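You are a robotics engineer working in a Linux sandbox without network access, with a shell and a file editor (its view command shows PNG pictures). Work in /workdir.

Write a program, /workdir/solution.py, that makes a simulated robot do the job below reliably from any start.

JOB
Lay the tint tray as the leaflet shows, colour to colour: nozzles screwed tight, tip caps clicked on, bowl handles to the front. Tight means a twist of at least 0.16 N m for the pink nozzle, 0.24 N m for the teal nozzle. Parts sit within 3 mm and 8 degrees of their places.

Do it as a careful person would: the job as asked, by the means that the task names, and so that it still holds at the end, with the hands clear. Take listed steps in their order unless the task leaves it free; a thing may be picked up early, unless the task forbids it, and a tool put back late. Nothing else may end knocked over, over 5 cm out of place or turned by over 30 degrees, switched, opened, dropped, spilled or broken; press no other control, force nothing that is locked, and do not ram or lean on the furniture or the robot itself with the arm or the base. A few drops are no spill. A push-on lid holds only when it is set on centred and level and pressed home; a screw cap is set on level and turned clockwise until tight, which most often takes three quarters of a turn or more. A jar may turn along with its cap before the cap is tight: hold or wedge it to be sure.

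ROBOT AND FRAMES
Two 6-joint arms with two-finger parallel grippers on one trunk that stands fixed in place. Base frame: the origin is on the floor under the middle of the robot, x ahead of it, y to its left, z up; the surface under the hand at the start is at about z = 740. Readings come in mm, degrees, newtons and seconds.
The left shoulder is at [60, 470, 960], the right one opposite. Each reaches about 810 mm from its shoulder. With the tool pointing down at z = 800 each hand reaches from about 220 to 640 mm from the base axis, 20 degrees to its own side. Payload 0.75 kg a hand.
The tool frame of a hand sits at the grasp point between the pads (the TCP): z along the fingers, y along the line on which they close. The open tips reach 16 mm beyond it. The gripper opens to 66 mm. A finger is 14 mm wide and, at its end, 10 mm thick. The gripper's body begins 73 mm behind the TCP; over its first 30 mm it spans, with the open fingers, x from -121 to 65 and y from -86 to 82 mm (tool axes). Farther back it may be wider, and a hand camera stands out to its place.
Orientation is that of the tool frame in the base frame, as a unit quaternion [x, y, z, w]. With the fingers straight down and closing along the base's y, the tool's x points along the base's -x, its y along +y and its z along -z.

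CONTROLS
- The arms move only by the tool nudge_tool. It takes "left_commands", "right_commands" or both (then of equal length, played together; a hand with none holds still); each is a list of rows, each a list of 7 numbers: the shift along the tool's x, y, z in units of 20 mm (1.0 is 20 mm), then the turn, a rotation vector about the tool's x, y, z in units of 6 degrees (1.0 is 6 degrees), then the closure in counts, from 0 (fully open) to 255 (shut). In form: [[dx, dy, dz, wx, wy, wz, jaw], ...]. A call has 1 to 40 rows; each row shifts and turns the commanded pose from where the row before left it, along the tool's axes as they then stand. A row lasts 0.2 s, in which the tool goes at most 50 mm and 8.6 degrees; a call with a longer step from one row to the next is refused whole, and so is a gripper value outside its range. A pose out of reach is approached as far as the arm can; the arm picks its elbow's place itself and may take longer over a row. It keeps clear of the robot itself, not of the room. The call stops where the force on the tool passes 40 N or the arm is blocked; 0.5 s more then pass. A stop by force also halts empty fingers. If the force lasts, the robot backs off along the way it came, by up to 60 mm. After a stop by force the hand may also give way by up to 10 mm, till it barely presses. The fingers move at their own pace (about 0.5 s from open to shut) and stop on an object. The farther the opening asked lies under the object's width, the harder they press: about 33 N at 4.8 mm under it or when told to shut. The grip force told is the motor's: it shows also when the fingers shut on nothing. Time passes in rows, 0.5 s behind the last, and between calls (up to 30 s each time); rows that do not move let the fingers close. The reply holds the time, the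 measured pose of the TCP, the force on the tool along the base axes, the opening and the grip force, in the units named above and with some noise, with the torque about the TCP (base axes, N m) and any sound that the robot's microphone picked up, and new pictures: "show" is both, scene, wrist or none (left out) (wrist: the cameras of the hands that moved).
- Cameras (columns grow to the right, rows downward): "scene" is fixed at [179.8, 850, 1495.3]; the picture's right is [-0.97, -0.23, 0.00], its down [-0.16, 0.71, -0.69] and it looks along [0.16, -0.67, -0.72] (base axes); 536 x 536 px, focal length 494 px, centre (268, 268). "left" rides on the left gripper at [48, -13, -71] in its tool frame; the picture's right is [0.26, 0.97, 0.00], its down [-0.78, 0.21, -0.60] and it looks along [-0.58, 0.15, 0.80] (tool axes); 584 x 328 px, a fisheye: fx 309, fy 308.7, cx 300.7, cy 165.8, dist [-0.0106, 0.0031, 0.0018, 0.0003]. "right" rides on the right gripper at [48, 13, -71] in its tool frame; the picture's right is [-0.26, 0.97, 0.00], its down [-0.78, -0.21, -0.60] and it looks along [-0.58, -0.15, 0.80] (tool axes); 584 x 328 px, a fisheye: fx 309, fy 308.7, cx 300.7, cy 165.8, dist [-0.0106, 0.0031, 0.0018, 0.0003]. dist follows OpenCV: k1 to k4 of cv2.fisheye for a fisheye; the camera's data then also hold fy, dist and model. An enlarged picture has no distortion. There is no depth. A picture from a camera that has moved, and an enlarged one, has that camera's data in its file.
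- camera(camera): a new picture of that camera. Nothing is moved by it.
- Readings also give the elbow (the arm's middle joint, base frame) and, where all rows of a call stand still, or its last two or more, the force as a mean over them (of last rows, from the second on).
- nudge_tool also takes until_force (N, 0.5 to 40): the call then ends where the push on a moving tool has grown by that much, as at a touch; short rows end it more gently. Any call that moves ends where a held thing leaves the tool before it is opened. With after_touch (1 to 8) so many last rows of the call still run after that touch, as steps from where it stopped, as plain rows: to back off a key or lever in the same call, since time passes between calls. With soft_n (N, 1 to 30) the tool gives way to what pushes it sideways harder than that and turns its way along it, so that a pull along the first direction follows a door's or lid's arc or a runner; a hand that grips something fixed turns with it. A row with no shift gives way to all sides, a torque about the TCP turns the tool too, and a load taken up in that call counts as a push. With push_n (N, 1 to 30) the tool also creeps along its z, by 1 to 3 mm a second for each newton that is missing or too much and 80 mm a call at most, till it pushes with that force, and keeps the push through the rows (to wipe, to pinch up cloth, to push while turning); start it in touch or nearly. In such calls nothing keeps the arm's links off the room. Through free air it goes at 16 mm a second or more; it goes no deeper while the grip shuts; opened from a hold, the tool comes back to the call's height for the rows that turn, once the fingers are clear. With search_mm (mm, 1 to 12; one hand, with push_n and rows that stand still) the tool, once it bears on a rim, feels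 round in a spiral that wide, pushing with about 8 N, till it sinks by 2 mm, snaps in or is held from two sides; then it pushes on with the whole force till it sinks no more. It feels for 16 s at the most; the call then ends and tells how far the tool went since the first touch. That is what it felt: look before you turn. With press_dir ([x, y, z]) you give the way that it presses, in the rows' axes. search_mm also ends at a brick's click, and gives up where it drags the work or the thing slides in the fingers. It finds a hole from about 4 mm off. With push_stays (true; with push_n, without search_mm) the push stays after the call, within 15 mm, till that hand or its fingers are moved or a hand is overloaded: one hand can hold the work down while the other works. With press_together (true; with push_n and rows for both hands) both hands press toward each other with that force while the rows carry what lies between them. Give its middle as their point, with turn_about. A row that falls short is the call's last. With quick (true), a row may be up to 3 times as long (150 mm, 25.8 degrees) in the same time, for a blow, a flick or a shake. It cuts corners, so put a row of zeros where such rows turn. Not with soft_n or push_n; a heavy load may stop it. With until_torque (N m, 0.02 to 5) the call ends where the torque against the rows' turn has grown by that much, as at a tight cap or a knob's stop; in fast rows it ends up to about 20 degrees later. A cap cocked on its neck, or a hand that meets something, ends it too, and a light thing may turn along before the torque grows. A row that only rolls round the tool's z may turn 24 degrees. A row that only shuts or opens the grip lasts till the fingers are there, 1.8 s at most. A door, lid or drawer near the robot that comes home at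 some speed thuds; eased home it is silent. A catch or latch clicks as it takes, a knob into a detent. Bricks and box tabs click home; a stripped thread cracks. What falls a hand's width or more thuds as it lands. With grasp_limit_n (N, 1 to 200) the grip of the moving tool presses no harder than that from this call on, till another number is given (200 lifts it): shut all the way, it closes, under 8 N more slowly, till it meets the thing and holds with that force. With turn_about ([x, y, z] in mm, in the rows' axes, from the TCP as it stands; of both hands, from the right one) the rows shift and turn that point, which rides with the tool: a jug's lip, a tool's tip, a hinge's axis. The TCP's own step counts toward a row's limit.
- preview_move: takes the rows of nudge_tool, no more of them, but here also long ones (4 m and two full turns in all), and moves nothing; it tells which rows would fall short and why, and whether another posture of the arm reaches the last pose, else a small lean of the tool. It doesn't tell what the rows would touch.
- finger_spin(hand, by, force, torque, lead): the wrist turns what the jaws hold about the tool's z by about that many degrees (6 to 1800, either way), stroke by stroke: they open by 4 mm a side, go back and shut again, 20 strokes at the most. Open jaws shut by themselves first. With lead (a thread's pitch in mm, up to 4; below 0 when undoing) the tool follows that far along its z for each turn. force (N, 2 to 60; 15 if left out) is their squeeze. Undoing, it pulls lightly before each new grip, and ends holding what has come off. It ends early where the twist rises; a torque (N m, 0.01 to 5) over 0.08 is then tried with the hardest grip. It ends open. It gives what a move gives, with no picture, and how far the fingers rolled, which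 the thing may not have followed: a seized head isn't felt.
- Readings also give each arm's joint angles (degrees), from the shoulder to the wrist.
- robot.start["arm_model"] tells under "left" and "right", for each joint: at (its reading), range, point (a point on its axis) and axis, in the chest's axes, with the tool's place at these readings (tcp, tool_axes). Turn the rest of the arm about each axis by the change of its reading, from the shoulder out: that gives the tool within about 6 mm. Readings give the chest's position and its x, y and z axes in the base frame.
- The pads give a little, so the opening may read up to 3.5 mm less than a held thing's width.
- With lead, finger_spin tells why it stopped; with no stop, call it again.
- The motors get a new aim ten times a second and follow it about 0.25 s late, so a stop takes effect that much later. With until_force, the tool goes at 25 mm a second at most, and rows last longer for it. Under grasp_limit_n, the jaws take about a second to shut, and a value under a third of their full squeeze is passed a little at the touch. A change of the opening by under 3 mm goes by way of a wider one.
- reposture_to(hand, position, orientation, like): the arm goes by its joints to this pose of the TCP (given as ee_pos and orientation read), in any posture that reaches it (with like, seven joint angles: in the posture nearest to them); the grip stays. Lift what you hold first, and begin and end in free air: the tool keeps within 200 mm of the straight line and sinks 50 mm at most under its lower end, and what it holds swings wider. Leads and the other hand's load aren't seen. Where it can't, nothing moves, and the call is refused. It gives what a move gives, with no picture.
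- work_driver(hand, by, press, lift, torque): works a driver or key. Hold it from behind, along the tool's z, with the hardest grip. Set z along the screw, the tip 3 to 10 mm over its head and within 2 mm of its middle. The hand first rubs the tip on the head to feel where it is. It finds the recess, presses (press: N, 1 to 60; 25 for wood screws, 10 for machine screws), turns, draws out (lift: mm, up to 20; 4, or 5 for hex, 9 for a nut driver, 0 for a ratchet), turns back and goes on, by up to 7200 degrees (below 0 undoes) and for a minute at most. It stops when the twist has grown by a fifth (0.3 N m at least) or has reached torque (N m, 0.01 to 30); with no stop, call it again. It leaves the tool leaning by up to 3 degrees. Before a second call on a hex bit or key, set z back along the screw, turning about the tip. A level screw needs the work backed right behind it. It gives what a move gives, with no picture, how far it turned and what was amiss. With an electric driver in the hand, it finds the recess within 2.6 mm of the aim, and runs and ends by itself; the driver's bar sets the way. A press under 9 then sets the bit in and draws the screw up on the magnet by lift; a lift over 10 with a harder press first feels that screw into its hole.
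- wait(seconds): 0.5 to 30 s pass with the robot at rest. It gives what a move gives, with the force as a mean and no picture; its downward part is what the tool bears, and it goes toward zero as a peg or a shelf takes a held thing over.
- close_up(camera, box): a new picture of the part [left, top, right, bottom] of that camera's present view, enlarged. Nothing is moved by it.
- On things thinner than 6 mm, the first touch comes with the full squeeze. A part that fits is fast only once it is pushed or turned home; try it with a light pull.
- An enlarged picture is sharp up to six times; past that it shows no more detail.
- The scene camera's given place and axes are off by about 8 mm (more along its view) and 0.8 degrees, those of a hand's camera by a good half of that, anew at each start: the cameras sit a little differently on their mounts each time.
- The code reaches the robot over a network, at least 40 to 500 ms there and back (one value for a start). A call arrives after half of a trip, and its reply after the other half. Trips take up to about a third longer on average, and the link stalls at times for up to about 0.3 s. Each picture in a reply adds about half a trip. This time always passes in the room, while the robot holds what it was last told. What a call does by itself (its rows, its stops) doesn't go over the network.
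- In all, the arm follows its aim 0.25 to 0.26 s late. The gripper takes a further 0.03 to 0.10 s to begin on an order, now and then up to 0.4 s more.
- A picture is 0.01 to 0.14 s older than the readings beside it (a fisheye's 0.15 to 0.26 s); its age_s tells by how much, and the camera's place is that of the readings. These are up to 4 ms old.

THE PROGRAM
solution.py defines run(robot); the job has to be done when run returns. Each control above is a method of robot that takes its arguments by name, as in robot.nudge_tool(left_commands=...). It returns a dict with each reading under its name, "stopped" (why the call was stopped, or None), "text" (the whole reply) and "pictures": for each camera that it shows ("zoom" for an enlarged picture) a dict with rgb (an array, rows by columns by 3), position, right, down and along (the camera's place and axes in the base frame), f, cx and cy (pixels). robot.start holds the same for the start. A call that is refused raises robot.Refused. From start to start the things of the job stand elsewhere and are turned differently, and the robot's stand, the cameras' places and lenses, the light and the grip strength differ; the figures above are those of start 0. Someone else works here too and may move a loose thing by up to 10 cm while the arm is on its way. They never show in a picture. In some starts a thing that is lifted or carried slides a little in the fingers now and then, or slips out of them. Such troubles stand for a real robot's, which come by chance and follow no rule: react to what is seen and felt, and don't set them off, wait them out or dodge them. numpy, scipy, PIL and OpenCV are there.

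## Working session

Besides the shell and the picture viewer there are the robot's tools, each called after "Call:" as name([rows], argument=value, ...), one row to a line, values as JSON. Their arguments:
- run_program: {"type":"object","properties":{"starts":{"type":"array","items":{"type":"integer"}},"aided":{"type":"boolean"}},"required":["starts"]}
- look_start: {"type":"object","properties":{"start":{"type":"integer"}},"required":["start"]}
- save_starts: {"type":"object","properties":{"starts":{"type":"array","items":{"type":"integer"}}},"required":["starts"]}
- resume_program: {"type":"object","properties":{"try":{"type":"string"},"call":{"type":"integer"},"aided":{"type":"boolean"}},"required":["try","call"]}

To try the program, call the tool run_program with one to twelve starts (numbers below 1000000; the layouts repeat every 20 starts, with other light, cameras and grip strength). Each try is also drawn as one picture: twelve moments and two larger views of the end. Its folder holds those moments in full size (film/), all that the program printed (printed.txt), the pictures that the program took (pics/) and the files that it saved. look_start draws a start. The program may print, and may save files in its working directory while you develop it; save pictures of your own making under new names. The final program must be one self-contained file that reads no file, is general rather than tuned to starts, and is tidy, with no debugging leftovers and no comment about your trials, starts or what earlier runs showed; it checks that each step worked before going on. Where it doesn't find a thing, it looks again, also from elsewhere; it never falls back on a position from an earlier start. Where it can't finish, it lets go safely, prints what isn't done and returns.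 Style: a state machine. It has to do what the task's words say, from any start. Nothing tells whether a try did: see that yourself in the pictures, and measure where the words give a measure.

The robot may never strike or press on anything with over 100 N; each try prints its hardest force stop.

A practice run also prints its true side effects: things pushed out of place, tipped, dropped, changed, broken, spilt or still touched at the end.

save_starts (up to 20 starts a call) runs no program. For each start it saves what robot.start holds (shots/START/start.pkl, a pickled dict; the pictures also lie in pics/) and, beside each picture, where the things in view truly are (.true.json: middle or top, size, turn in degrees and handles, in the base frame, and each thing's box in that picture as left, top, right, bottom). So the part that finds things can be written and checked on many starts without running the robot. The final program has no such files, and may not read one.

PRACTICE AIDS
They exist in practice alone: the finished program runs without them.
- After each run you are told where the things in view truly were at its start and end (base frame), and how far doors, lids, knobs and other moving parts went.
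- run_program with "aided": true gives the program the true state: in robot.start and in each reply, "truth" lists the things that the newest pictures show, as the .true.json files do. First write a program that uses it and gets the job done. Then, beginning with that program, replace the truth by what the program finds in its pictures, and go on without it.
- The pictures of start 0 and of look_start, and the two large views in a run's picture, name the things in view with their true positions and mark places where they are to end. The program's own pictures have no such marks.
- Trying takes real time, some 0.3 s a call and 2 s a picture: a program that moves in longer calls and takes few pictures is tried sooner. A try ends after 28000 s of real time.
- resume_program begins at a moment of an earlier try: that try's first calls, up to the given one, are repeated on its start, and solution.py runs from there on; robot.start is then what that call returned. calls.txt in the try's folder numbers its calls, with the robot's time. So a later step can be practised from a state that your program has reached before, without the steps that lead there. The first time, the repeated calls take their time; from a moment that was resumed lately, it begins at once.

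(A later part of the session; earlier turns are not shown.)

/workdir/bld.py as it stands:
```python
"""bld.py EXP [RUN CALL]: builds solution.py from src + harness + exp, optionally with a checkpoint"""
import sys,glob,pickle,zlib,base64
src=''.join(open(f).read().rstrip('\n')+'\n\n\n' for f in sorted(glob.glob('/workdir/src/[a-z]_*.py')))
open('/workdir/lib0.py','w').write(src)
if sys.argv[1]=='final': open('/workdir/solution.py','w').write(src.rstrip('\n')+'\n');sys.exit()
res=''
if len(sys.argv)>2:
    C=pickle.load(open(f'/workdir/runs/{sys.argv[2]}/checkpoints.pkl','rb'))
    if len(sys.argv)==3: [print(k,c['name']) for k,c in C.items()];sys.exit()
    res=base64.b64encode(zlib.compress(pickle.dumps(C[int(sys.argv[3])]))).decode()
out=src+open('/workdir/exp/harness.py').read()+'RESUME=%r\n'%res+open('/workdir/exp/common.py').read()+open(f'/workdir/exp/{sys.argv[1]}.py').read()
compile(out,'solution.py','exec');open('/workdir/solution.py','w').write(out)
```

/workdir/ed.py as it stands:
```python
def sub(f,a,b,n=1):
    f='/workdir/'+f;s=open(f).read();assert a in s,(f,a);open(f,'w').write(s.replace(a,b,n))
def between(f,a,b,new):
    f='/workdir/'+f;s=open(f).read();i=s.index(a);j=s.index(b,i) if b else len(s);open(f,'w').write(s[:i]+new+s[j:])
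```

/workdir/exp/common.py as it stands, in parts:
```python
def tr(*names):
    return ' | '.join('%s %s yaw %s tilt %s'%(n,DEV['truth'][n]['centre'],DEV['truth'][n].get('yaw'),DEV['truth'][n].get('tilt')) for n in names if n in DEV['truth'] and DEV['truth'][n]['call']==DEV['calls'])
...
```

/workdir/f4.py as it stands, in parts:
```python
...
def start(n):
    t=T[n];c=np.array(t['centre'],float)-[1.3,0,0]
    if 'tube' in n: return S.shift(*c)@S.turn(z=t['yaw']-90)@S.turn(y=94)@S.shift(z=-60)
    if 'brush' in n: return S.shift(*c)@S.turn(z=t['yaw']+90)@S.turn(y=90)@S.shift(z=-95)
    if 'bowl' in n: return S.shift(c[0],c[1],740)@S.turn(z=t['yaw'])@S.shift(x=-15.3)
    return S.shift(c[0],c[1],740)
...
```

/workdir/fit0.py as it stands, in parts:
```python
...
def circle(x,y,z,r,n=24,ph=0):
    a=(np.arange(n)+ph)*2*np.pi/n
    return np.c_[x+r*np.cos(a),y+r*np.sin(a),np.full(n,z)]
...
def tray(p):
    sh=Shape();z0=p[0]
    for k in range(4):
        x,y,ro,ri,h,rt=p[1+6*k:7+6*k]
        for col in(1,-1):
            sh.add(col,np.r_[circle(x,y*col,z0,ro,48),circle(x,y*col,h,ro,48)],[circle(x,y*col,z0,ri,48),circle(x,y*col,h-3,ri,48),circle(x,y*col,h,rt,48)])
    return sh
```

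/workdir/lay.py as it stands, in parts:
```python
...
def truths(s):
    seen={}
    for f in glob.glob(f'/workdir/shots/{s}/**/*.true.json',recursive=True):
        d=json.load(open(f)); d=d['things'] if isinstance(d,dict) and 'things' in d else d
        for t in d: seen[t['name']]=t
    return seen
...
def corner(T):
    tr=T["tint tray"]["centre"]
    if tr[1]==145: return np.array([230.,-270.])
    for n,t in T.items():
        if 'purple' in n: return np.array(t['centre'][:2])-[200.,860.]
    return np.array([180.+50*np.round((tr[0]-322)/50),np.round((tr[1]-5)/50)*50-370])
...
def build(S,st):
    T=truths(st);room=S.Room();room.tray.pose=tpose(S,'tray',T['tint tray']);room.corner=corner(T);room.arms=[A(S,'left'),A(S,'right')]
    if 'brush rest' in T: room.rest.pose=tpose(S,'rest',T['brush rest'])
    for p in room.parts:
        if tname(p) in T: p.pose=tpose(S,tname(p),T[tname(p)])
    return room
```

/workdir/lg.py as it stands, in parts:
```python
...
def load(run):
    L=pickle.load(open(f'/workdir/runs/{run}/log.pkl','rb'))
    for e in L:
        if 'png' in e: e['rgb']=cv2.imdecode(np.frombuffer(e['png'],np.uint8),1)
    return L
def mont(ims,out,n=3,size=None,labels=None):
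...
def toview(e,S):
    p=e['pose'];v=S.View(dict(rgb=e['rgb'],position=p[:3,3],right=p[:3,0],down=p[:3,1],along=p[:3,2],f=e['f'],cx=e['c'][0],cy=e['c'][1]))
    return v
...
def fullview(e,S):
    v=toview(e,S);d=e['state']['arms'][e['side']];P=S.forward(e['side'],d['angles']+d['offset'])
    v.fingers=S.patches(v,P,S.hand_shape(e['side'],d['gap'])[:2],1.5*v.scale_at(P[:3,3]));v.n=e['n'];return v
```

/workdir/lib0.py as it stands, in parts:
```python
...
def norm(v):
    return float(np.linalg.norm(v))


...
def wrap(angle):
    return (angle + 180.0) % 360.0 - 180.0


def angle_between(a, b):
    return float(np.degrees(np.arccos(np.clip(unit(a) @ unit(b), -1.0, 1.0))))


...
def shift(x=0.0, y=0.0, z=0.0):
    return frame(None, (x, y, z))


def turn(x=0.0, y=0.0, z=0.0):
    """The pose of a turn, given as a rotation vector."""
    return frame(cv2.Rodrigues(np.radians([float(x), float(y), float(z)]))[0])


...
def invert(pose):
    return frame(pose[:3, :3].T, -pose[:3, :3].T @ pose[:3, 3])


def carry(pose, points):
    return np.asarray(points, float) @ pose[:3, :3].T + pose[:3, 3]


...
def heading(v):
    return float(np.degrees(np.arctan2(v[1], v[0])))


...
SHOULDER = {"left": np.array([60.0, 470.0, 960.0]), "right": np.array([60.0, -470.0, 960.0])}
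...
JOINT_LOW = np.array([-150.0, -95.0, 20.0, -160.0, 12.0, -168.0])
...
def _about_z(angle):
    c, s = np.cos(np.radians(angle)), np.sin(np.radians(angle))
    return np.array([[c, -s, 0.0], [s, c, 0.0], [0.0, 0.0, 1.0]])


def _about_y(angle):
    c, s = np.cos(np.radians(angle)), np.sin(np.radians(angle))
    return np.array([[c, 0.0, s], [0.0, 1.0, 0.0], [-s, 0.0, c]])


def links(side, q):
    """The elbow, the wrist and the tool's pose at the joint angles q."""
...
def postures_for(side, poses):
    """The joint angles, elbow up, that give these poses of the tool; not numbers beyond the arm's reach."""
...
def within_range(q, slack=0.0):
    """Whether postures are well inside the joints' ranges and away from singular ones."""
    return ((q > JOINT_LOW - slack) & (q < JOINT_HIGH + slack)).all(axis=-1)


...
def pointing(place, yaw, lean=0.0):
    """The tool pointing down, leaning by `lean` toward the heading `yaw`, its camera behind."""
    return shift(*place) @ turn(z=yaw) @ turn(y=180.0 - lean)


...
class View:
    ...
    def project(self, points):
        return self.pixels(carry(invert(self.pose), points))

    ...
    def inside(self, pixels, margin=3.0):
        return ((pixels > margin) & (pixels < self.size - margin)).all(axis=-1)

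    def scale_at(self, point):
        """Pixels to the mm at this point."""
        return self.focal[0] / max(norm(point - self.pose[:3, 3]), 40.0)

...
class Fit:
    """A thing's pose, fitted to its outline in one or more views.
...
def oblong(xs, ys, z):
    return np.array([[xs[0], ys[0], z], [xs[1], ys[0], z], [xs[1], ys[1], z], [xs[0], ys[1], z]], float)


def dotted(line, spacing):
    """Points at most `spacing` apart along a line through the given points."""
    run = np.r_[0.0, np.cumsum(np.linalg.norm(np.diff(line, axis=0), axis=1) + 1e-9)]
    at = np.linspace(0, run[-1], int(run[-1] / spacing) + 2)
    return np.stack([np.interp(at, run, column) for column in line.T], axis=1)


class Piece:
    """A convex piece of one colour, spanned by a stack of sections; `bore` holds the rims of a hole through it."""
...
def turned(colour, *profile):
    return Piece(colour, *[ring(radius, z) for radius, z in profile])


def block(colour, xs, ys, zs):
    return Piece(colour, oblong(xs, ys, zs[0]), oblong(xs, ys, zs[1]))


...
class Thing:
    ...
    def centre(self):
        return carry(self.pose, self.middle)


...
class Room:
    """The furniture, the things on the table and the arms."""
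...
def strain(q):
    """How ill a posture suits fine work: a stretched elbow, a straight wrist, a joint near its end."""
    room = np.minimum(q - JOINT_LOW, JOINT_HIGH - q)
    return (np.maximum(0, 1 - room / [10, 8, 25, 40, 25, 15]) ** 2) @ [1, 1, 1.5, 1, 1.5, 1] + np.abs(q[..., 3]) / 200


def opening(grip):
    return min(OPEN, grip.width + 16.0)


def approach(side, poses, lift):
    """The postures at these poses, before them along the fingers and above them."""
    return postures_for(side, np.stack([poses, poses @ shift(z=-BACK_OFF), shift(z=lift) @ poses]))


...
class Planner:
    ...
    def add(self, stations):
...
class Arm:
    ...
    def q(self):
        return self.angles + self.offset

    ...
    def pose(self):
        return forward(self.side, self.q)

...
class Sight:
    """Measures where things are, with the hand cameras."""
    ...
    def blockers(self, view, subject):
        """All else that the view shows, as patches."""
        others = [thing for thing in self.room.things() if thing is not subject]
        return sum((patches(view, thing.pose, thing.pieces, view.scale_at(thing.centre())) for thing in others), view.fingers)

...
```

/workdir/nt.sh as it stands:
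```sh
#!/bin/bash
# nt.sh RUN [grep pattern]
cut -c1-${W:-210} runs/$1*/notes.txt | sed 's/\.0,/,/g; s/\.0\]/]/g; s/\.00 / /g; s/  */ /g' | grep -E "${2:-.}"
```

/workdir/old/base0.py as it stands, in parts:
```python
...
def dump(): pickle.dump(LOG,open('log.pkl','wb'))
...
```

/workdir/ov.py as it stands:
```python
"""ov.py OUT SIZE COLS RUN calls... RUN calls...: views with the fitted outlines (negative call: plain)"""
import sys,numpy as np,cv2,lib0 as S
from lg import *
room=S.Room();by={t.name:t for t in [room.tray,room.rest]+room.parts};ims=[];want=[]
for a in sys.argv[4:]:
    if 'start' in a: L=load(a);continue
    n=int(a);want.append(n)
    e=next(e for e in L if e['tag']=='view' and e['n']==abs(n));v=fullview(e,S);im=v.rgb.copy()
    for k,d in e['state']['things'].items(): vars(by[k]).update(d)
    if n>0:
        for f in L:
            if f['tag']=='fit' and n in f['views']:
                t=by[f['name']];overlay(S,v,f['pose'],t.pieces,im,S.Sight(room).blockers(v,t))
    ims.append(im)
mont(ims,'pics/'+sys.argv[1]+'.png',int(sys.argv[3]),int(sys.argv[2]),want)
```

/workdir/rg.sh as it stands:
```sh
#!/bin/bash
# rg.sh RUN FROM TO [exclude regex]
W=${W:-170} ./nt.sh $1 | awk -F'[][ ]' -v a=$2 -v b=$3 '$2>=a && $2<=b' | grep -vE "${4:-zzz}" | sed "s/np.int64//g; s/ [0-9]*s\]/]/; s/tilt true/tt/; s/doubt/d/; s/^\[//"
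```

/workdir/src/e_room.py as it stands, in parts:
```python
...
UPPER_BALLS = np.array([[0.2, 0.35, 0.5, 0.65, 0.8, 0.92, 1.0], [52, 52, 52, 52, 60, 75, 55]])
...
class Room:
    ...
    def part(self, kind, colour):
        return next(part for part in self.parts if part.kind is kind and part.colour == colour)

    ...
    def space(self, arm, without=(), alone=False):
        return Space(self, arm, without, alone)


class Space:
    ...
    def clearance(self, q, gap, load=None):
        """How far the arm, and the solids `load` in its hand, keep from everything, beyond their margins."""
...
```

```bash
cd /workdir && export OMP_NUM_THREADS=1; cat > ck.py <<'EOF'
import pickle,numpy as np,lay
def room_at(S,run,call):
    C=pickle.load(open(f'/workdir/runs/{run}/checkpoints.pkl','rb'));k=max(k for k in C if k<=call);c=C[k]
    room=S.Room();room.corner=c['corner'];by={t.name:t for t in [room.tray,room.rest]+room.parts}
    for n,d in c['things'].items(): vars(by[n]).update(d)
    room.arms=[lay.A(S,'left'),lay.A(S,'right')]
    return room,by,c
EOF
cat > p4.py <<'EOF'
import sys,numpy as np,lib0 as S,dbg,ck,lay
def explain(room,p):
    for arm in room.arms:
        res=[];near=[]
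        for gi,g in enumerate(p.kind.grips):
            for a in g.angles:
                tool=p.pose@S.turn(z=a)@g.pose
                if tool[2,2]>.1 or abs(tool[2,1])>.65: continue
                Q=S.approach(arm.side,tool,32)
                if np.isnan(Q).any(): continue
                m=np.minimum(Q-S.JOINT_LOW,S.JOINT_HIGH-Q).min(axis=0)
                w=min(dbg.why(S,room,arm,q,round(S.opening(g)),[p]) for q in Q)
                (res if m.min()>0 else near).append((round(float(w[0]),1),w[1],gi,a,'j%d %.0f'%(m.argmin(),m.min())))
        print('  ',arm.side,len(res),*sorted(res)[::-1][:3],'\n      beyond',len(near),*sorted([n for n in near if n[0]>-3],key=lambda n:-float(n[4].split()[1]))[:3])
if __name__=='__main__':
  for run,call,name in zip(*[iter(sys.argv[1:])]*3):
    room,by,c=ck.room_at(S,run,int(call));p=by[name];st=int(run.split('start')[1])%20
    print('==',run,name,p.centre().round(),p.pose[:3,2].round(2),'corner',room.corner.round(),lay.corner(lay.truths(st)),'tray',room.tray.pose[:2,3].round());explain(room,p)
EOF
python p4.py 033_start0 784 'pink tube' 033_start9 768 'pink tube' 033_start1 130 'pink bottle' | tr -d "'"; python - <<'EOF'
import pickle
s=pickle.load(open('shots/0/start.pkl','rb'));print(s['arm_model']['left']['range'],s['arm_model']['right']['range'])
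EOF
```

```text
== 033_start0 pink tube [214. -72. 750.] [-0.03 -1.   -0.08] corner [ 170. -171.] [ 180. -170.] tray [322. 200.]
   left 56 (-0.9, fingA-table, 41, 135, j1 2) (-1.2, fingB-table, 37, 315, j1 13) (-1.3, fingA-table, 42, 135, j1 15) 
      beyond 21 (-1.0, fingB-table, 36, 315, j1 -2)
   right 81 (-15.7, rail-platform, 41, 150, j1 24) (-15.9, rail-platform, 36, 330, j1 25) (-16.4, rail-platform, 37, 330, j1 17) 
      beyond 36
== 033_start9 pink tube [231. -51. 750.] [ 0.14 -0.99 -0.09] corner [ 188. -167.] [ 180. -170.] tray [336. 192.]
   left 60 (-0.8, fingB-table, 36, 315, j1 9) (-1.4, fingA-pink brush, 41, 135, j1 11) (-3.2, fingB-pink brush, 37, 315, j1 19) 
      beyond 18
   right 84 (-4.1, rail-platform, 35, 330, j1 26) (-4.5, rail-platform, 40, 150, j1 25) (-5.5, link-shelf, 41, 135, j1 10) 
      beyond 28
== 033_start1 pink bottle [681.  -7. 798.] [ 0. -0.  1.] corner [ 283. -268.] [ 280. -270.] tray [416. 120.]
   left 0 
      beyond 22 (4.9, other, 21, 210, j4 -1) (29.0, cam-teal bottle, 20, 210, j1 -2) (23.1, wrist-teal bottle, 21, 195, j4 -2)
   right 2 (-5.0, link-shelf, 21, 285, j4 1) (-9.5, bracket-pink nozzle, 23, 105, j1 1) 
      beyond 26 (5.6, bracket-pink nozzle, 23, 90, j4 -1) (19.3, link-shelf, 21, 270, j4 -2) (17.5, bracket-pink nozzle, 22, 90, j4 -2)
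[[-175.0, 175.0], [-104.0, 70.0], [0.0, 0.0], [2.0, 178.0], [-175.0, 175.0], [-105.0, 126.0], [-175.0, 175.0]] [[-175.0, 175.0], [-104.0, 70.0], [0.0, 0.0], [2.0, 178.0], [-175.0, 175.0], [-105.0, 126.0], [-175.0, 175.0]]
```

```bash
cd /workdir && export OMP_NUM_THREADS=1; python - <<'EOF'
import numpy as np,lib0 as S
from lay import *
for st in range(20):
    T=truths(st);c=corner(T);o=[]
    for n in ('pink banded bottle','teal banded bottle','teal colour brush','pink tint tube'):
        if n not in T: o.append('?');continue
        p=np.array(T[n]['centre'][:2],float);L=np.linalg.norm(p-[60,470]);R=np.linalg.norm(p-[60,-470]);u=(p-[60,-470])/R;sc=c+[85,-37]-[60,-470]
        o.append('%s(%d,%d) L%d R%d s%d'%(n[0]+n.split()[-1][:2],*p,L,R,u[1]*sc[0]-u[0]*sc[1]) if 'bottle' in n else '%s(%d,%d)'%(n[0]+n.split()[-1][:2],*p))
    print(st,c,T['tint tray']['centre'][:2],*o)
EOF
```

```text
0 [ 180. -170.] [331.0, 198.0] pbo(527,-76) L718 R611 s-68 tbo(557,1) L683 R684 s-49 tbr(536,179) ptu(223,-71)
1 [ 280. -270.] [411.0, 117.0] pbo(676,-8) L779 R770 s52 tbo(662,-155) L867 R679 s-3 tbr(617,194) ptu(348,-178)
2 [ 230. -320.] [353.0, 56.0] pbo(594,-240) L888 R581 s-2 tbo(543,-64) L720 R630 s77 tbr(590,93) ptu(287,-200)
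3 [ 230. -320.] [378.0, 47.0] pbo(581,-242) L882 R568 s-1 tbo(582,-103) L775 R638 s54 tbr(601,35) ptu(283,-224)
4 [ 180. -170.] [325.0, 210.0] pbo(582,-71) L751 R657 s-84 tbo(631,69) L697 R785 s-50 tbr(558,223) ptu(242,-83)
5 [ 230. -320.] [375.0, 60.0] pbo(555,-80) L739 R630 s69 tbo(662,-177) L883 R669 s9 tbr(587,64) ptu(277,-227)
6 [ 230. -320.] [364.0, 52.0] pbo(579,-139) L800 R615 s41 tbo(661,-148) L862 R681 s20 tbr(569,40) ptu(304,-238)
7 [ 330. -320.] [472.0, 57.0] pbo(666,-72) L813 R725 s100 tbo(655,-227) L916 R642 s29 tbr(695,117) ptu(399,-211)
8 [ 180. -170.] [303.0, 209.0] pbo(478,56) L588 R671 s-3 tbo(591,10) L702 R715 s-57 tbr(514,209) ptu(228,-87)
9 [ 180. -170.] [334.0, 194.0] pbo(490,22) L620 R653 s-18 tbo(376,-142) L688 R455 s-34 tbr(534,215) ptu(232,-50)
10 [ 180. -170.] [330.0, 193.0] pbo(635,-83) L797 R693 s-103 tbo(611,127) L649 R812 s-27 tbr(534,177) ptu(237,-57)
11 [ 230. -220.] [377.0, 160.0] pbo(682,-93) L838 R727 s-49 tbo(528,-9) L669 R656 s27 tbr(623,157) ptu(277,-128)
12 [ 280. -270.] [399.0, 110.0] pbo(641,-111) L821 R682 s21 tbo(670,-206) L910 R664 s-28 tbr(635,54) ptu(343,-190)
13 [ 280. -320.] [410.0, 57.0] pbo(618,-56) L766 R694 s90 tbo(664,-256) L944 R640 s-4 tbr(623,85) ptu(346,-188)
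14 [ 280. -320.] [420.0, 47.0] pbo(613,-236) L896 R600 s14 tbo(611,-146) L826 R639 s57 tbr(634,61) ptu(331,-213)
15 [ 180. -220.] [331.0, 149.0] pbo(605,-92) L782 R663 s-58 tbo(635,75) L697 R792 s-13 tbr(532,145) ptu(247,-110)
16 [ 230. -320.] [356.0, 47.0] pbo(560,-96) L755 R624 s62 tbo(671,-163) L879 R683 s13 tbr(566,60) ptu(290,-205)
17 [ 230. -220.] [374.0, 156.0] pbo(560,-10) L693 R679 s15 tbo(543,-167) L799 R570 s-44 tbr(604,151) ptu(304,-126)
18 [ 230. -270.] [375.0, 145.0] pbo(680,-144) L872 R700 s-25 tbo(533,-9) L673 R660 s61 tbr(578,127) ptu(298,-176)
19 [ 180. -170.] [313.0, 207.0] pbo(510,65) L605 R699 s-12 tbo(598,68) L671 R760 s-41 tbr(542,254) ptu(239,-49)
```

```bash
cd /workdir && export OMP_NUM_THREADS=1; ./rg.sh 033_start9 640 705 'cand|STATE|pushed|fit (tray|pink|teal (b|n|ti))' | head -30; python - <<'EOF'
from lg import *
L=load('033_start9');print([e['n'] for e in L if e['tag']=='view' and 650<e['n']<705])
EOF
```

```text
647] HOP 0 0 height 0.18
655] fit teal tube OK n [104] sup 0.98 moved [ 0.57 0.47 -1.03] 11.5deg d 0.5 err [ 1.83 -1.76 -1.33] tt 0 mine 0.0
655] placed teal tube False -41.49
655] PLAN teal tube [('left', 30, (180), 1.6, 'F')]
659] fit teal tube OK n [98] sup 0.96 moved [-0.21 -1.53 -0.51] 1.7deg d 0.6 err [ 1.88 -2.94 -2.03] tt 0 mine 0.9
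663] fit teal tube OK n [100] sup 0.90 moved [ 0.28 -0.11 0.2 ] 0.0deg d 0.5 err [ 2.16 -3.05 -1.83] tt 0 mine 1.0
665] miss [-0.28 -0.38 0.18] 17
666] gap 36.50
671] fit teal tube OK n [102] sup 0.91 moved [0.93 0.23 0.15] 0.2deg d 0.3 err [ 2.64 -2.46 -2.08] tt 0 mine 1.1
672] text: heard: thud, thud | stopped in row 9 (left hand): the held thing left the tool; the commanded pose is now the measured one
673] TROUBLE the left arm was stopped: stopped in row 9 (left hand): the held thing left the tool; the commanded pose is now the measured one
684] find teal tube 0.82 0.53
684] find teal tube 0.72 0.53
684] find teal tube 0.64 0.53
684] seated? teal tube 3 0.10
[654, 655, 658, 659, 663, 671, 680, 682, 684, 687, 689, 691, 693, 696, 698, 700, 702, 704]
```

```bash
cd /workdir && export OMP_NUM_THREADS=1; python ov.py t 400 3 033_start9 659 663 671 -680 -682 -684
```

```text
(no output)
```

View /workdir/pics/t.png

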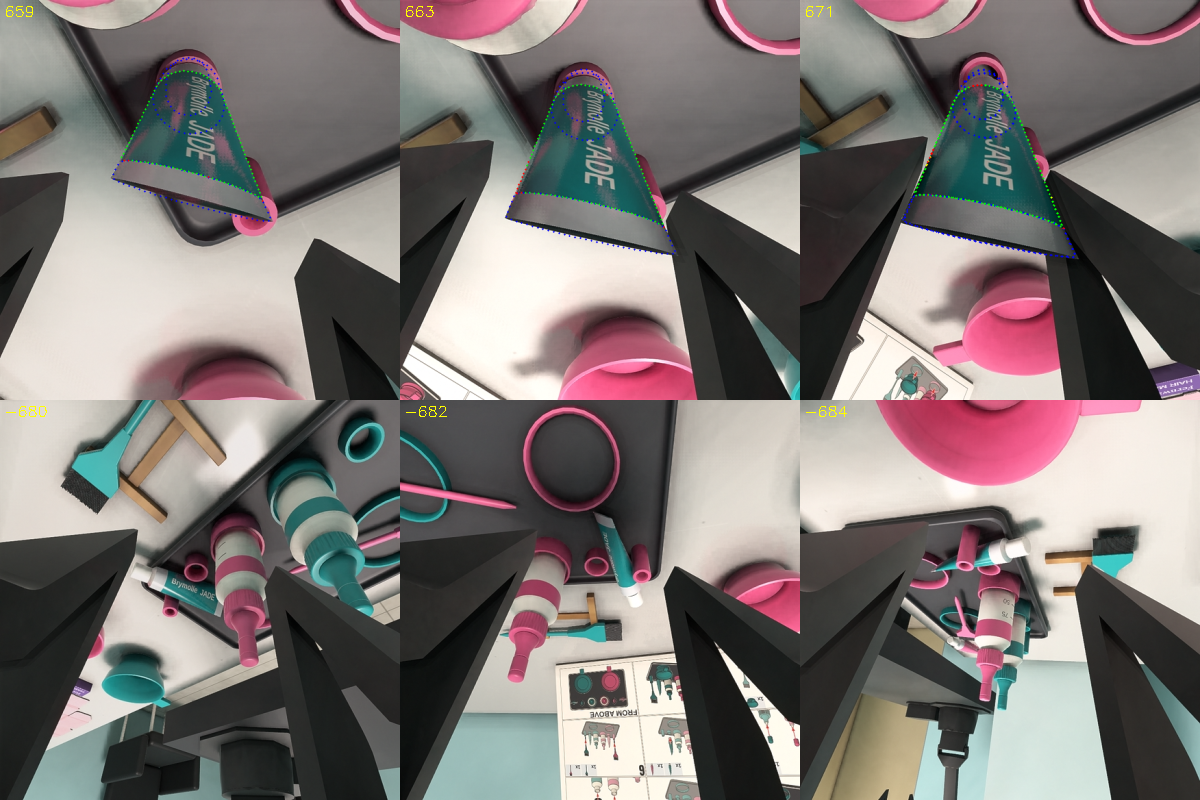

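```bash
cd /workdir && export OMP_NUM_THREADS=1; cat > sh1.py <<'EOF'
import numpy as np,cv2,lib0 as S,lay,gc
from lg import *
ims=[];lab=[]
for run in ('033_start1','033_start5','033_start6'):
    L=load(run);V=[e for e in L if e['tag']=='view'];c=V[-1]['state']['corner'];tc=lay.corner(lay.truths(int(run[9:])));print(run,c,tc)
    E=np.array([[c[0]+85,c[1]-37,z] for z in(700,1100)]);best=[]
    for e in V:
        if e['n']<18: continue
        v=toview(e,S);P=S.dotted(E,20);loc=S.carry(S.invert(v.pose),P);ok=(loc[:,2]>50)&v.inside(v.project(P),20)
        if ok.sum()>5: best.append((ok.sum()*v.scale_at(P[5]),e['n'],e))
    for _,n,e in sorted(best,key=lambda b:-b[0])[:2]:
        v=toview(e,S);im=v.rgb.copy()
        for line in (E,[[c[0]+85,c[1]-37,740],[c[0]+430,c[1]-37,740]],[[c[0]+85,c[1]-37,900],[c[0]+430,c[1]-37,900]],[[c[0],c[1]+200,740],[c[0],c[1],740],[c[0]+300,c[1],740]]):
            for p in S.dotted(np.array(line,float),10):
                if S.carry(S.invert(v.pose),p)[2]>30: cv2.circle(im,tuple(np.clip(v.project(p),-1e4,1e4).astype(int)),1,(255,0,0),-1)
        ims.append(im);lab.append('%s %d %s'%(run[9:],n,v.pose[:3,3].round()))
    del L,V,best;gc.collect()
mont(ims,'pics/t.png',3,450,lab)
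EOF
python sh1.py
```

```text
033_start1 [ 282.85520806 -267.62479391] [ 280. -270.]
033_start5 [ 228.43168784 -319.39857768] [ 230. -320.]
033_start6 [ 231.0660066  -321.75335883] [ 230. -320.]
```

View /workdir/pics/t.png

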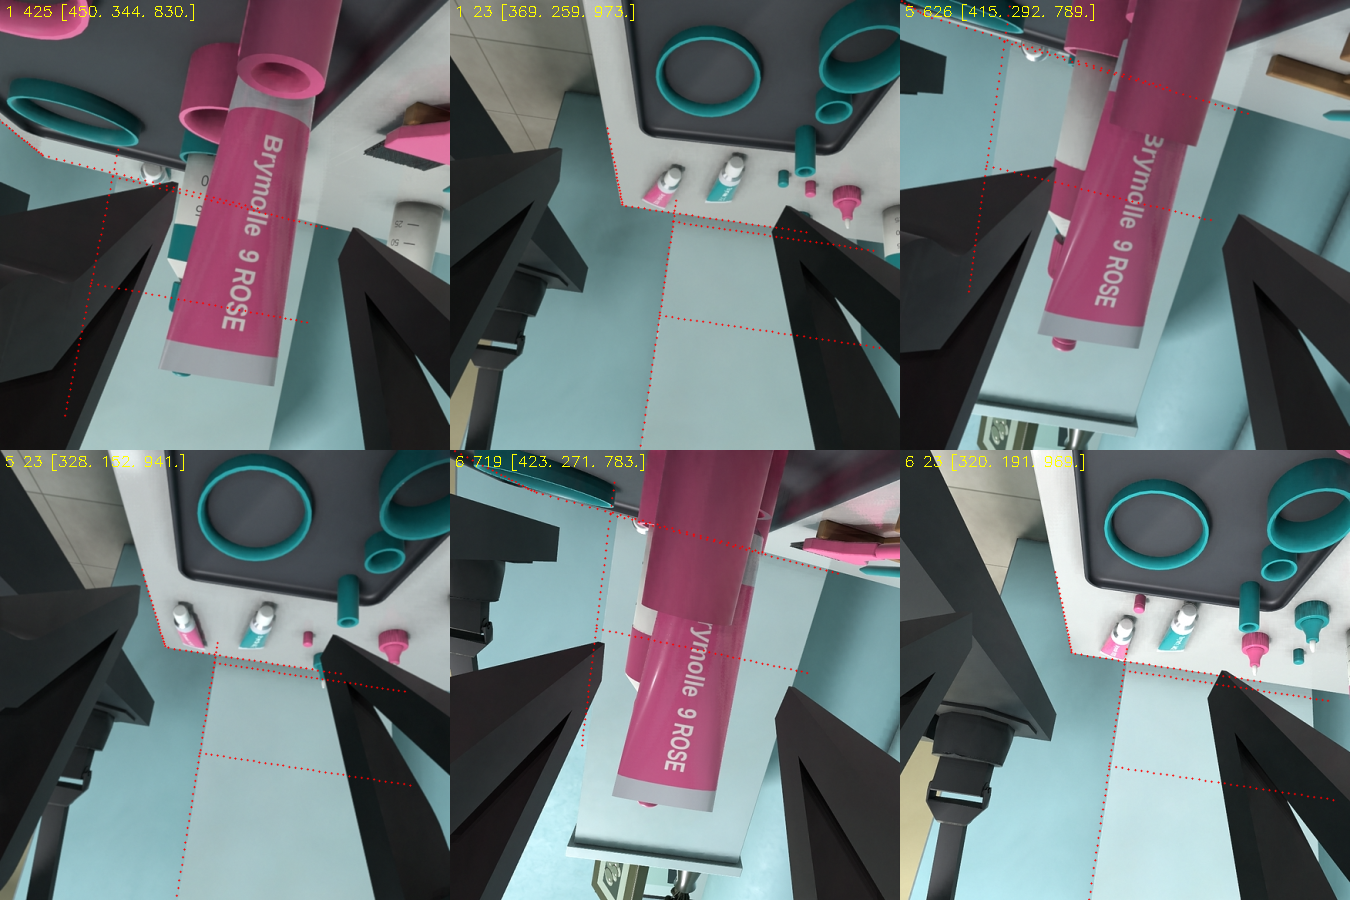

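```bash
cd /workdir && export OMP_NUM_THREADS=1; python - <<'EOF'
from ed import *
between('src/e_room.py','UPPER_BALLS =','class Room:','''UPPER_BALLS = np.array([[0, 0, 0, 0, 0, 0, 0, 0, 28, 59.5], [60, 100, 140, 175, 210, 240, 270, 296, 300, 300],
                        [55, 40, 30, 30, 30, 30, 32, 40, 50, 53]])
FORE_BALLS = np.array([[0.1, 0.17, 0.22, 0.27, 0.32, 0.37, 0.42, 0.48, 0.55, 0.63, 0.72, 0.81, 0.9, 1.0],
                       [46, 30, 26, 26, 26, 26, 26, 29, 31, 35, 37, 38, 38, 38]])
BALL_RADII = np.r_[UPPER_BALLS[2], FORE_BALLS[1]]


def arm_balls(side, q):
    """The tool's pose, and the centres of balls that fill the upper arm and the forearm."""
    elbow, wrist, pose = links(side, q)
    upper = SHOULDER[side] + UPPER_BALLS[:2].T @ (_about_z(q[0]) @ _about_y(q[1]))[:, ::2].T
    return pose, np.r_[upper, elbow + np.outer(FORE_BALLS[0], wrist - elbow)]


''')
EOF
python bld.py z1; cat > p5.py <<'EOF'
import sys,numpy as np,lib0 as S,dbg,ck,lay,itertools
S.JOINT_LOW[2]=14;S.JOINT_LOW[4]=6
def dense(room,p,heights,leans,angles,pasts,gapf,top=5,back=(45,0)):
    for arm in room.arms:
        sp=room.space(arm,[p],True);C=list(itertools.product(heights,leans,angles,pasts))
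        T=np.array([p.pose@S.turn(z=a)@S.pointing((0,0,h),0,l)@S.shift(-4,0,pa-S.FINGERTIP) for h,l,a,pa in C]);res=[]
        Q=S.postures_for(arm.side,np.stack([T,S.shift(z=back[1])@T@S.shift(z=-back[0]),S.shift(z=32)@T]))
        ok=(S.within_range(Q)&(np.abs(Q-Q[0]).max(-1)<60)).all(0)&(T[:,2,2]<.1)
        for k in np.flatnonzero(ok):
            g=gapf(*C[k]);c=min(sp.clearance(q,g) for q in Q[:,k]);res.append((round(c,1),k))
        res.sort(reverse=True);good=[r for r in res if r[0]>0]
        out=['%s %s st%.1f%s'%(c,C[k],S.strain(Q[:,k]).max(),'' if c>0 else ' '+min(dbg.why(S,room,arm,q,gapf(*C[k]),[p]) for q in Q[:,k])[1]) for c,k in res[:top if good else 1]]
        if res: print('  ',arm.side,len(res),len(good),' | '.join(out))
        if good: print('      h',sorted({C[k][0] for _,k in good}),'lean',sorted({C[k][1] for _,k in good}),'ang',sorted({C[k][2] for _,k in good}))
LE=[s*l for l in range(30,151,10) for s in(1,-1)]
if sys.argv[1]=='brush':
  for st in (3,13,14,7,12):
    room=lay.build(S,st);p=room.part(S.BRUSH,S.TEAL);room.part(S.BRUSH,S.PINK).pose=None;print(st,p.centre().round(),p.pose[:3,2].round(2))
    dense(room,p,(15,30,45,85,96,110,120,130,158),LE,[a+b for a in(0,180) for b in range(-40,41,10)],(2,4),lambda h,l,a,pa:{120:22,130:26,158:50}.get(h,18),3)
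if sys.argv[1]=='bottle':
  for st in (1,15,10,18,11):
    room=lay.build(S,st);p=room.part(S.BOTTLE,S.PINK);print(st,p.centre().round())
    for back in ((45,0),(0,35)): dense(room,p,(45,72,108),[s*l for l in range(50,96,5) for s in(1,-1)],range(0,360,5),(1,5),lambda h,l,a,pa:38 if h>100 else 58,2,back)
if sys.argv[1]=='tube':
  for run,call in (('033_start0',784),('033_start9',768)):
    room,by,c=ck.room_at(S,run,call);p=by['pink tube'];print(run)
    dense(room,p,(11,45,66,85),LE,[a+b for a in(0,180) for b in range(-45,46,15)],(1,3.5),lambda h,l,a,pa:{11:18,45:27,66:30,85:33}[h]+11,4)
EOF
(python p5.py brush > o1.txt; python p5.py tube >> o1.txt) & python p5.py bottle > o2.txt; wait; cat o1.txt o2.txt | tr -d "'"
```

```text
3 [601.  35. 753.] [-0.05  1.    0.  ]
   left 407 83 6.8 (120, -60, 170, 2) st1.0 | 6.7 (110, -50, 170, 2) st1.0 | 6.0 (110, -70, 160, 2) st0.6
      h [85, 96, 110, 120, 130] lean [-80, -70, -60, -50, -40, 70, 80, 90] ang [-40, -30, -20, 140, 150, 160, 170]
   right 120 2 1.5 (45, -100, 140, 2) st0.8 | 1.0 (45, -100, 140, 4) st1.0 | -0.1 (15, -90, 140, 2) st1.0 rail-teal bottle
      h [45] lean [-100] ang [140]
13 [623.  85. 753.] [0.05 1.   0.  ]
   left 465 162 6.6 (110, 80, -20, 2) st0.9 | 6.0 (120, -80, 160, 2) st0.7 | 6.0 (120, 80, -20, 2) st0.4
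      h [30, 45, 85, 96, 110, 120, 130, 158] lean [-90, -80, -70, -60, -50, -40, 50, 60, 70, 80, 90] ang [-30, -20, -10, 150, 160, 170]
   right 7 0 -19.6 (15, -120, 140, 4) st1.5 rail-pink bottle
14 [634.  61. 753.] [-0.12  0.99  0.  ]
   left 317 75 5.4 (110, -60, 160, 2) st0.5 | 5.3 (120, -70, 160, 2) st0.9 | 4.9 (120, 70, -20, 2) st0.6
      h [85, 96, 110, 120, 130] lean [-80, -70, -60, -50, -40, 50, 60, 70, 80] ang [-30, -20, -10, 150, 160, 170]
7 [695. 117. 753.] [-0.09  1.    0.  ]
   left 116 16 3.0 (110, -70, 140, 2) st0.7 | 3.0 (96, -70, 140, 2) st1.1 | 2.8 (120, -60, 150, 2) st0.9
      h [96, 110, 120, 130] lean [-80, -70, -60, 70, 80] ang [-40, 140, 150]
12 [635.  54. 753.] [0.14 0.99 0.  ]
   left 187 64 4.4 (110, -70, 150, 2) st0.6 | 4.3 (110, 90, -40, 2) st1.0 | 4.2 (110, 70, -30, 2) st0.5
      h [85, 96, 110, 120, 130] lean [-90, -80, -70, -60, -50, 60, 70, 80, 90] ang [-40, -30, 140, 150]
   right 35 0 -4.1 (30, 120, -40, 2) st1.2 rail-pink nozzle
033_start0
   left 628 8 3.0 (11, -100, 135, 1) st0.2 | 3.0 (11, 100, -45, 1) st0.2 | 2.9 (11, -90, 135, 1) st1.0 | 2.3 (11, 110, -45, 1) st0.2
      h [11] lean [-100, -90, 100, 110] ang [-45, 135]
   right 948 0 -6.2 (66, -120, 135, 1) st0.9 fingA-table
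033_start9
   left 672 7 3.1 (11, 90, -45, 1) st0.1 | 2.9 (11, 100, -45, 1) st0.2 | 1.2 (11, 100, -45, 3.5) st0.2 | 1.1 (11, 90, -45, 3.5) st0.1
      h [11, 66] lean [-90, 90, 100] ang [-45, -30, 135]
   right 967 3 1.5 (11, 100, -45, 1) st1.2 | 1.2 (11, 100, -45, 3.5) st1.1 | 0.3 (66, 90, -30, 1) st0.1 | -0.8 (66, -90, 150, 1) st0.1 rail-platform
      h [11, 66] lean [90, 100] ang [-45, -30]
1 [676.  -8. 797.]
   left 27 26 47.2 (108, 70, 315, 1) st2.2 | 47.1 (108, 70, 330, 1) st2.1
      h [108] lean [-75, -70, -65, -60, 65, 70, 75, 80] ang [130, 135, 150, 155, 310, 315, 330, 335]
   right 115 64 24.5 (108, 65, 20, 1) st1.2 | 22.8 (108, -55, 205, 1) st1.3
      h [72, 108] lean [-80, -75, -70, -65, -60, -55, 55, 60, 65, 70, 75, 80, 85] ang [20, 25, 30, 35, 40, 200, 205, 210, 220]
   left 38 38 47.4 (108, 75, 325, 1) st3.4 | 47.2 (108, 70, 315, 1) st2.2
      h [108] lean [-75, -70, -65, -60, 65, 70, 75, 80] ang [130, 135, 140, 145, 150, 155, 310, 315, 320, 325, 330, 335]
   right 126 73 24.5 (108, 65, 20, 1) st1.2 | 22.8 (108, -55, 205, 1) st1.3
      h [72, 108] lean [-80, -75, -70, -65, -60, -55, 55, 60, 65, 70, 75, 80, 85] ang [20, 25, 30, 35, 40, 200, 205, 210, 220]
15 [605. -92. 797.]
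   left 9 9 35.2 (108, 65, 320, 1) st2.0 | 23.5 (108, 70, 320, 1) st2.5
      h [108] lean [-75, -70, -65, 65, 70, 75] ang [125, 140, 305, 320]
   right 1977 0 -19.7 (108, -80, 160, 1) st1.4 link-shelf
   left 14 13 35.2 (108, 65, 320, 1) st2.0 | 29.9 (108, -65, 140, 1) st2.0
      h [108] lean [-75, -70, -65, 65, 70, 75] ang [125, 130, 140, 305, 310, 315, 320]
   right 2015 0 -19.7 (108, -80, 160, 1) st1.4 link-shelf
10 [635. -83. 797.]
   right 1566 0 -52.7 (108, 80, 350, 1) st0.9 link-shelf
   right 1594 0 -52.7 (108, 80, 350, 1) st0.9 link-shelf
18 [ 680. -144.  797.]
   right 1447 0 -1.1 (108, 80, 345, 1) st1.0 link-shelf
   right 1475 0 -1.1 (108, 80, 345, 1) st1.0 link-shelf
11 [682. -93. 797.]
   right 981 0 -22.5 (108, 80, 355, 1) st1.4 link-shelf
   right 1019 0 -22.5 (108, 80, 355, 1) st1.4 link-shelf
```

```bash
cd /workdir && export OMP_NUM_THREADS=1; python - <<'EOF'
import numpy as np,lib0 as S
np.set_printoptions(precision=0,suppress=True)
for l in (60,65,70,75,80,85):
  for a in (316,325):
    T=S.shift(635,-83,740)@S.turn(z=a)@S.pointing((0,0,108),0,l)@S.shift(-4,0,1-S.FINGERTIP)
    print(l,a,*S.postures_for('left',np.stack([T,T@S.shift(z=-25),S.shift(z=32)@T])))
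EOF
```

```text
60 316 [-44.  nan  nan  nan  nan  nan] [-44.  65.  36.   0.  19.  -0.] [-44.  nan  nan  nan  nan  nan]
60 325 [-47.  nan  nan  nan  nan  nan] [-47.  67.  33. -27.  23.  31.] [-47.  nan  nan  nan  nan  nan]
65 316 [-44.  77.  18.   0.  20.  -0.] [-44.  63.  44.   1.   8.  -1.] [-44.  74.  19.   0.  23.  -0.]
65 325 [-47.  nan  nan  nan  nan  nan] [-47.  65.  41. -49.  15.  53.] [-47.  nan  nan  nan  nan  nan]
70 316 [-44.  73.  30.   1.   7.  -1.] [ -44.   63.   49.  174.    1. -174.] [-44.  69.  31.   1.  10.  -1.]
70 325 [-47.  75.  26. -49.  15.  52.] [-47.  64.  46. -89.  12.  94.] [-47.  71.  27. -43.  16.  46.]
75 316 [ -44.   72.   35.  175.    2. -175.] [ -44.   63.   52.  179.   10. -179.] [-44.  68.  36.  26.   0. -27.]
75 325 [-47.  74.  31. -89.  12.  92.] [ -47.   64.   49. -125.   15.  129.] [-47.  70.  33. -79.  12.  82.]
80 316 [ -44.   73.   37.  179.   10. -179.] [ -44.   65.   53.  179.   18. -180.] [ -44.   69.   39.  179.    8. -179.]
80 325 [ -47.   74.   34. -123.   14.  126.] [ -48.   66.   51. -142.   21.  146.] [ -47.   70.   36. -117.   13.  120.]
85 316 [ -44.   75.   37.  179.   17. -179.] [ -44.   67.   53.  180.   25. -180.] [ -44.   70.   40.  179.   15. -179.]
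85 325 [ -47.   76.   34. -140.   19.  143.] [ -48.   68.   51. -151.   27.  155.] [ -47.   71.   37. -138.   18.  140.]
```

```bash
cd /workdir && export OMP_NUM_THREADS=1; python - <<'EOF'
import pickle,collections,numpy as np
L=pickle.load(open('runs/033_start5/log.pkl','rb'))
by={e['n']:e for e in L if e['tag']=='send'};t0=0;T=collections.defaultdict(list)
for e in L:
    if e['tag']=='call':
        t=e['reply'].get('time_s')
        if t is None: T['nt '+e['name']].append(0);continue
        s=by.get(e['n']);k=e['name'] if e['name']!='nudge_tool' else s['by'] if s else 'push' if 'push_n' in e['args'] else 'other'
        T[k].append(t-t0);t0=t
for k,v in T.items(): print(k,len(v),round(sum(v)),'median %.2f'%np.median(v))
EOF
```

```text
reposture_to 23 18 median 0.80
follow 130 719 median 4.80
nt close_up 220 0 median 0.00
correct 432 463 median 1.00
close_on 28 42 median 1.45
push 17 44 median 2.60
relax 28 29 median 1.00
withdraw 17 27 median 1.40
regrip 11 15 median 1.40
other 15 122 median 9.40
```

```bash
cd /workdir && export OMP_NUM_THREADS=1; cat > ex.py <<'EOF'
"""extracts the views and fits of a run that concern given things into a small pickle"""
import pickle,glob,sys
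out=[]
for d in sorted(glob.glob('runs/033*')):
    L=pickle.load(open(d+'/log.pkl','rb'));V={e['n']:e for e in L if e['tag']=='view'}
    for f in L:
        if f['tag']=='fit' and len(f['views'])==1 and ('brush' in f['name'] or 'bowl' in f['name']) and f['count']>20: out.append(dict(f,run=d[9:],view=V[f['views'][0]]))
pickle.dump(out,open('ex.pkl','wb'));print(len(out))
EOF
python ex.py; cat > br.py <<'EOF'
import pickle,numpy as np,cv2,lib0 as S,lay
from lg import *
np.set_printoptions(precision=1,suppress=True,linewidth=200)
F=pickle.load(open('ex.pkl','rb'));room=S.Room();by={t.name:t for t in [room.tray,room.rest]+room.parts};sight=S.Sight(room)
def shape(c,r,w):
    def section(half,z): return S.oblong((-3,3),(-half+w,half-w),z)
    return [S.turned(c,(1,0),(r,12),(r,107)),S.Piece(c,section(3.9,107),section(7.8,133.7)),S.Piece(c,section(7.8,133.7),section(19.7,150.8),section(19.7,164.3)),S.block(0,(-2,2),(-19,19),(164.3,190))]
seen=set()
for f in F:
    e=f['view'];t=e['truth'].get(f['name'][:5]+'colour brush')
    if 'brush' not in f['name'] or not t or t['centre'][2]!=753 or t['tilt']!=90 or (f['run'],e['n']) in seen or f['count']<90: continue
    seen.add((f['run'],e['n']));e['rgb']=cv2.imdecode(np.frombuffer(e['png'],np.uint8),1);v=fullview(e,S)
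    for k,d in e['state']['things'].items(): vars(by[k]).update(d)
    p=by[f['name']];out=[]
    for r,w in ((3.35,0),(3.1,0),(2.85,0),(3.1,0.3)):
        about=S.shift(*S.carry(f['pose'],p.middle))@S.turn(z=S.heading(f['pose'][:3,2]))
        g=S.Fit([v],shape(p.colour,r,w),f['pose'],[5,5,12,3,8,3],about,(6,4,3,3,3,3),[sight.blockers(v,p)])
        out.append('z%+.1f t%+.1f s%.2f'%(S.carry(g.pose,p.middle)[2]-753.5,S.angle_between(g.pose[:3,2],S.UP)-90,g.support))
    print(f['run'][5:],e['n'],f['name'][0],'d%.0f'%S.norm(v.pose[:3,3]-p.centre()),' | '.join(out))
EOF
python br.py
```

```text
693
0 63 p d125 z-1.4 t+0.3 s0.98 | z+5.2 t+5.1 s0.93 | z+3.0 t+3.6 s0.80 | z+5.6 t+3.8 s0.96
0 939 t d126 z-7.2 t-5.2 s0.98 | z-1.0 t+0.6 s0.98 | z+4.4 t+5.2 s0.96 | z+0.2 t+0.0 s0.95
0 943 t d94 z-7.6 t-3.2 s0.94 | z-2.5 t+0.8 s0.97 | z+2.3 t+4.7 s0.97 | z-1.6 t+0.2 s0.95
1 556 t d137 z-5.3 t-4.3 s1.00 | z+0.6 t+2.1 s1.00 | z+7.5 t+9.1 s1.00 | z+1.7 t+1.2 s1.00
1 560 t d106 z-5.1 t-3.1 s0.94 | z+0.4 t+2.2 s0.95 | z+5.5 t+7.9 s0.90 | z+0.9 t+1.0 s0.91
1 696 p d138 z+0.5 t+0.0 s0.96 | z+3.3 t+1.6 s0.90 | z+6.2 t+3.1 s0.87 | z+3.6 t+1.2 s0.95
5 63 p d216 z+1.2 t+0.6 s1.00 | z+4.5 t+4.1 s1.00 | z+8.8 t+7.8 s0.98 | z+3.6 t+3.2 s0.99
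5 779 t d105 z-2.3 t+0.5 s0.88 | z-2.5 t+0.0 s0.85 | z-2.6 t-0.0 s0.84 | z-2.1 t-0.1 s0.83
6 808 t d130 z-4.6 t-3.9 s0.98 | z+0.8 t+1.4 s0.99 | z+7.7 t+8.2 s0.99 | z+2.0 t+1.1 s0.99
6 814 t d99 z-2.3 t-3.5 s0.79 | z+2.2 t+1.0 s0.79 | z+6.7 t+5.3 s0.76 | z+2.8 t-0.2 s0.81
6 846 t d131 z-2.8 t-1.6 s0.87 | z-1.4 t-0.4 s0.88 | z-0.8 t+0.1 s0.87 | z-1.0 t-0.9 s0.94
6 851 t d98 z-0.4 t+0.0 s0.85 | z-0.3 t+0.1 s0.86 | z-0.2 t+0.1 s0.85 | z-0.0 t-0.2 s0.86
6 917 p d180 z+0.1 t+0.1 s0.98 | z+2.5 t+1.1 s0.93 | z+5.0 t+2.1 s0.86 | z+2.5 t+1.1 s0.92
6 921 p d150 z+0.2 t-0.0 s0.89 | z+1.3 t+0.6 s0.85 | z+2.4 t+1.1 s0.75 | z+1.3 t+0.6 s0.85
8 1216 t d133 z-7.3 t-5.5 s0.98 | z-2.3 t-0.1 s1.00 | z+3.8 t+6.3 s1.00 | z-1.4 t-0.8 s0.99
8 1220 t d101 z-8.3 t-3.8 s0.92 | z-3.5 t+0.5 s0.91 | z+1.9 t+5.6 s0.87 | z-2.5 t-0.3 s0.94
8 1250 t d135 z-7.5 t-5.4 s0.99 | z-0.8 t+0.6 s0.99 | z+7.0 t+8.1 s0.95 | z+0.4 t-0.1 s0.99
8 1255 t d102 z-7.3 t-3.3 s0.92 | z-1.8 t+1.3 s0.93 | z+3.8 t+6.6 s0.92 | z-1.2 t-0.2 s0.95
8 1313 p d133 z-1.5 t-0.1 s0.89 | z+5.5 t+5.4 s0.88 | z+12.2 t+10.5 s0.85 | z+6.5 t+4.5 s0.88
8 1317 p d100 z-1.1 t-0.2 s0.83 | z+3.7 t+3.4 s0.82 | z+9.0 t+7.3 s0.80 | z+4.4 t+2.8 s0.82
9 63 p d128 z-0.3 t-0.1 s0.91 | z+5.6 t+3.5 s0.89 | z+6.8 t+4.4 s0.72 | z+6.5 t+3.3 s0.89
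9 838 t d132 z-1.1 t-0.1 s1.00 | z-0.7 t+0.1 s1.00 | z-0.6 t+0.2 s0.99 | z+0.8 t-0.0 s1.00
9 842 t d98 z-1.2 t-0.1 s0.99 | z-1.1 t+0.1 s1.00 | z-1.0 t+0.2 s1.00 | z-0.5 t-0.0 s1.00
```

```bash
cd /workdir && export OMP_NUM_THREADS=1; python - <<'EOF'
import pickle,numpy as np,lib0 as S
F=pickle.load(open('ex.pkl','rb'));last=None
for f in F:
    e=f['view'];t=e['truth'].get(f['name'][:5]+'colour bowl')
    if 'bowl' not in f['name'] or not t or f['run'] not in('start0','start8','start9'): continue
    d=e['state']['things'];held=d[f['name']]['grip'] is not None
    if not held and S.norm(e['pose'][:3,3]-f['pose'][:3,3])>190: continue
    if last==(f['run'],e['n']): continue
    if not last or last[0]!=f['run'] or nm!=f['name']: print('\n',f['run'],f['name'],end=': ')
    last=(f['run'],e['n']);nm=f['name'];tr=e['truth'].get('tint tray')
    print('%d%s %d(%+.0f)'%(e['n'],'H'*held,t['yaw'],S.wrap(S.heading(f['pose'][:3,0])-t['yaw']))+(' tr%+.1f'%S.wrap(S.heading(d['tray']['pose'][:3,0])-tr['yaw']-90) if tr and held else ''),end=', ')
EOF
```

```text
 start0 pink bowl: 1160 -20(-2), 1164 -20(-2), 1173H -10(-9) tr+0.1, 1176H -168(-6) tr+0.1, 1203 -171(-6), 
 start0 teal bowl: 1208 21(-0), 1212 21(-0), 1222H 18(+0) tr-0.0, 1225H -178(+1) tr-0.0, 1227H -179(+1) tr-0.1, 1233H -178(+1) tr-0.0, 1255 -177(+1), 
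 start8 pink bowl: 1465 -97(-2), 1469 -97(-2), 1486H -90(-8) tr+0.2, 1489H -171(-7) tr+0.2, 1491H -170(-7) tr+0.2, 1495H -171(-6) tr+0.1, 1512 -171(-6), 
 start8 teal bowl: 1517 6(-0), 1521 6(-0), 1530H 11(-5) tr+0.0, 1533H -173(-4) tr+0.0, 1535H -174(-4) tr+0.0, 1540H -173(-5) tr+0.2, 1563 -173(-6), 1575 -173(+0), 1579 -173(+0), 1594H -172(-1) tr+0.2, 1596H -177(-1) tr+0.2, 1598H -177(-1) tr+0.2, 1604H -177(-1) tr+0.3, 1620H -176(-2) tr+0.2, 1641H -176(-2) tr+0.3, 1656H -176(-2) tr+0.2, 1676 -172(-7), 
 start8 pink bowl: 1680 -171(+0), 1684 -171(-2), 1692H -166(-5) tr+0.4, 1694H -172(-6) tr+0.4, 1696H -172(-5) tr-0.2, 1706H -173(-5) tr+0.1, 1722 -173(-3), 
 start9 pink bowl: 887 -7(-0), 891 -7(-0), 903H -12(+4) tr-0.2, 907H 177(+1) tr-0.2, 909H 177(+0) tr-0.3, 912H 177(+0) tr-1.0, 934 176(+1), 
 start9 teal bowl: 939 174(-0), 943 174(-2), 951H 173(-1) tr-0.0, 956H -180(-2) tr-0.3, 960H -179(-2) tr-0.3, 977 -179(-1), 
```

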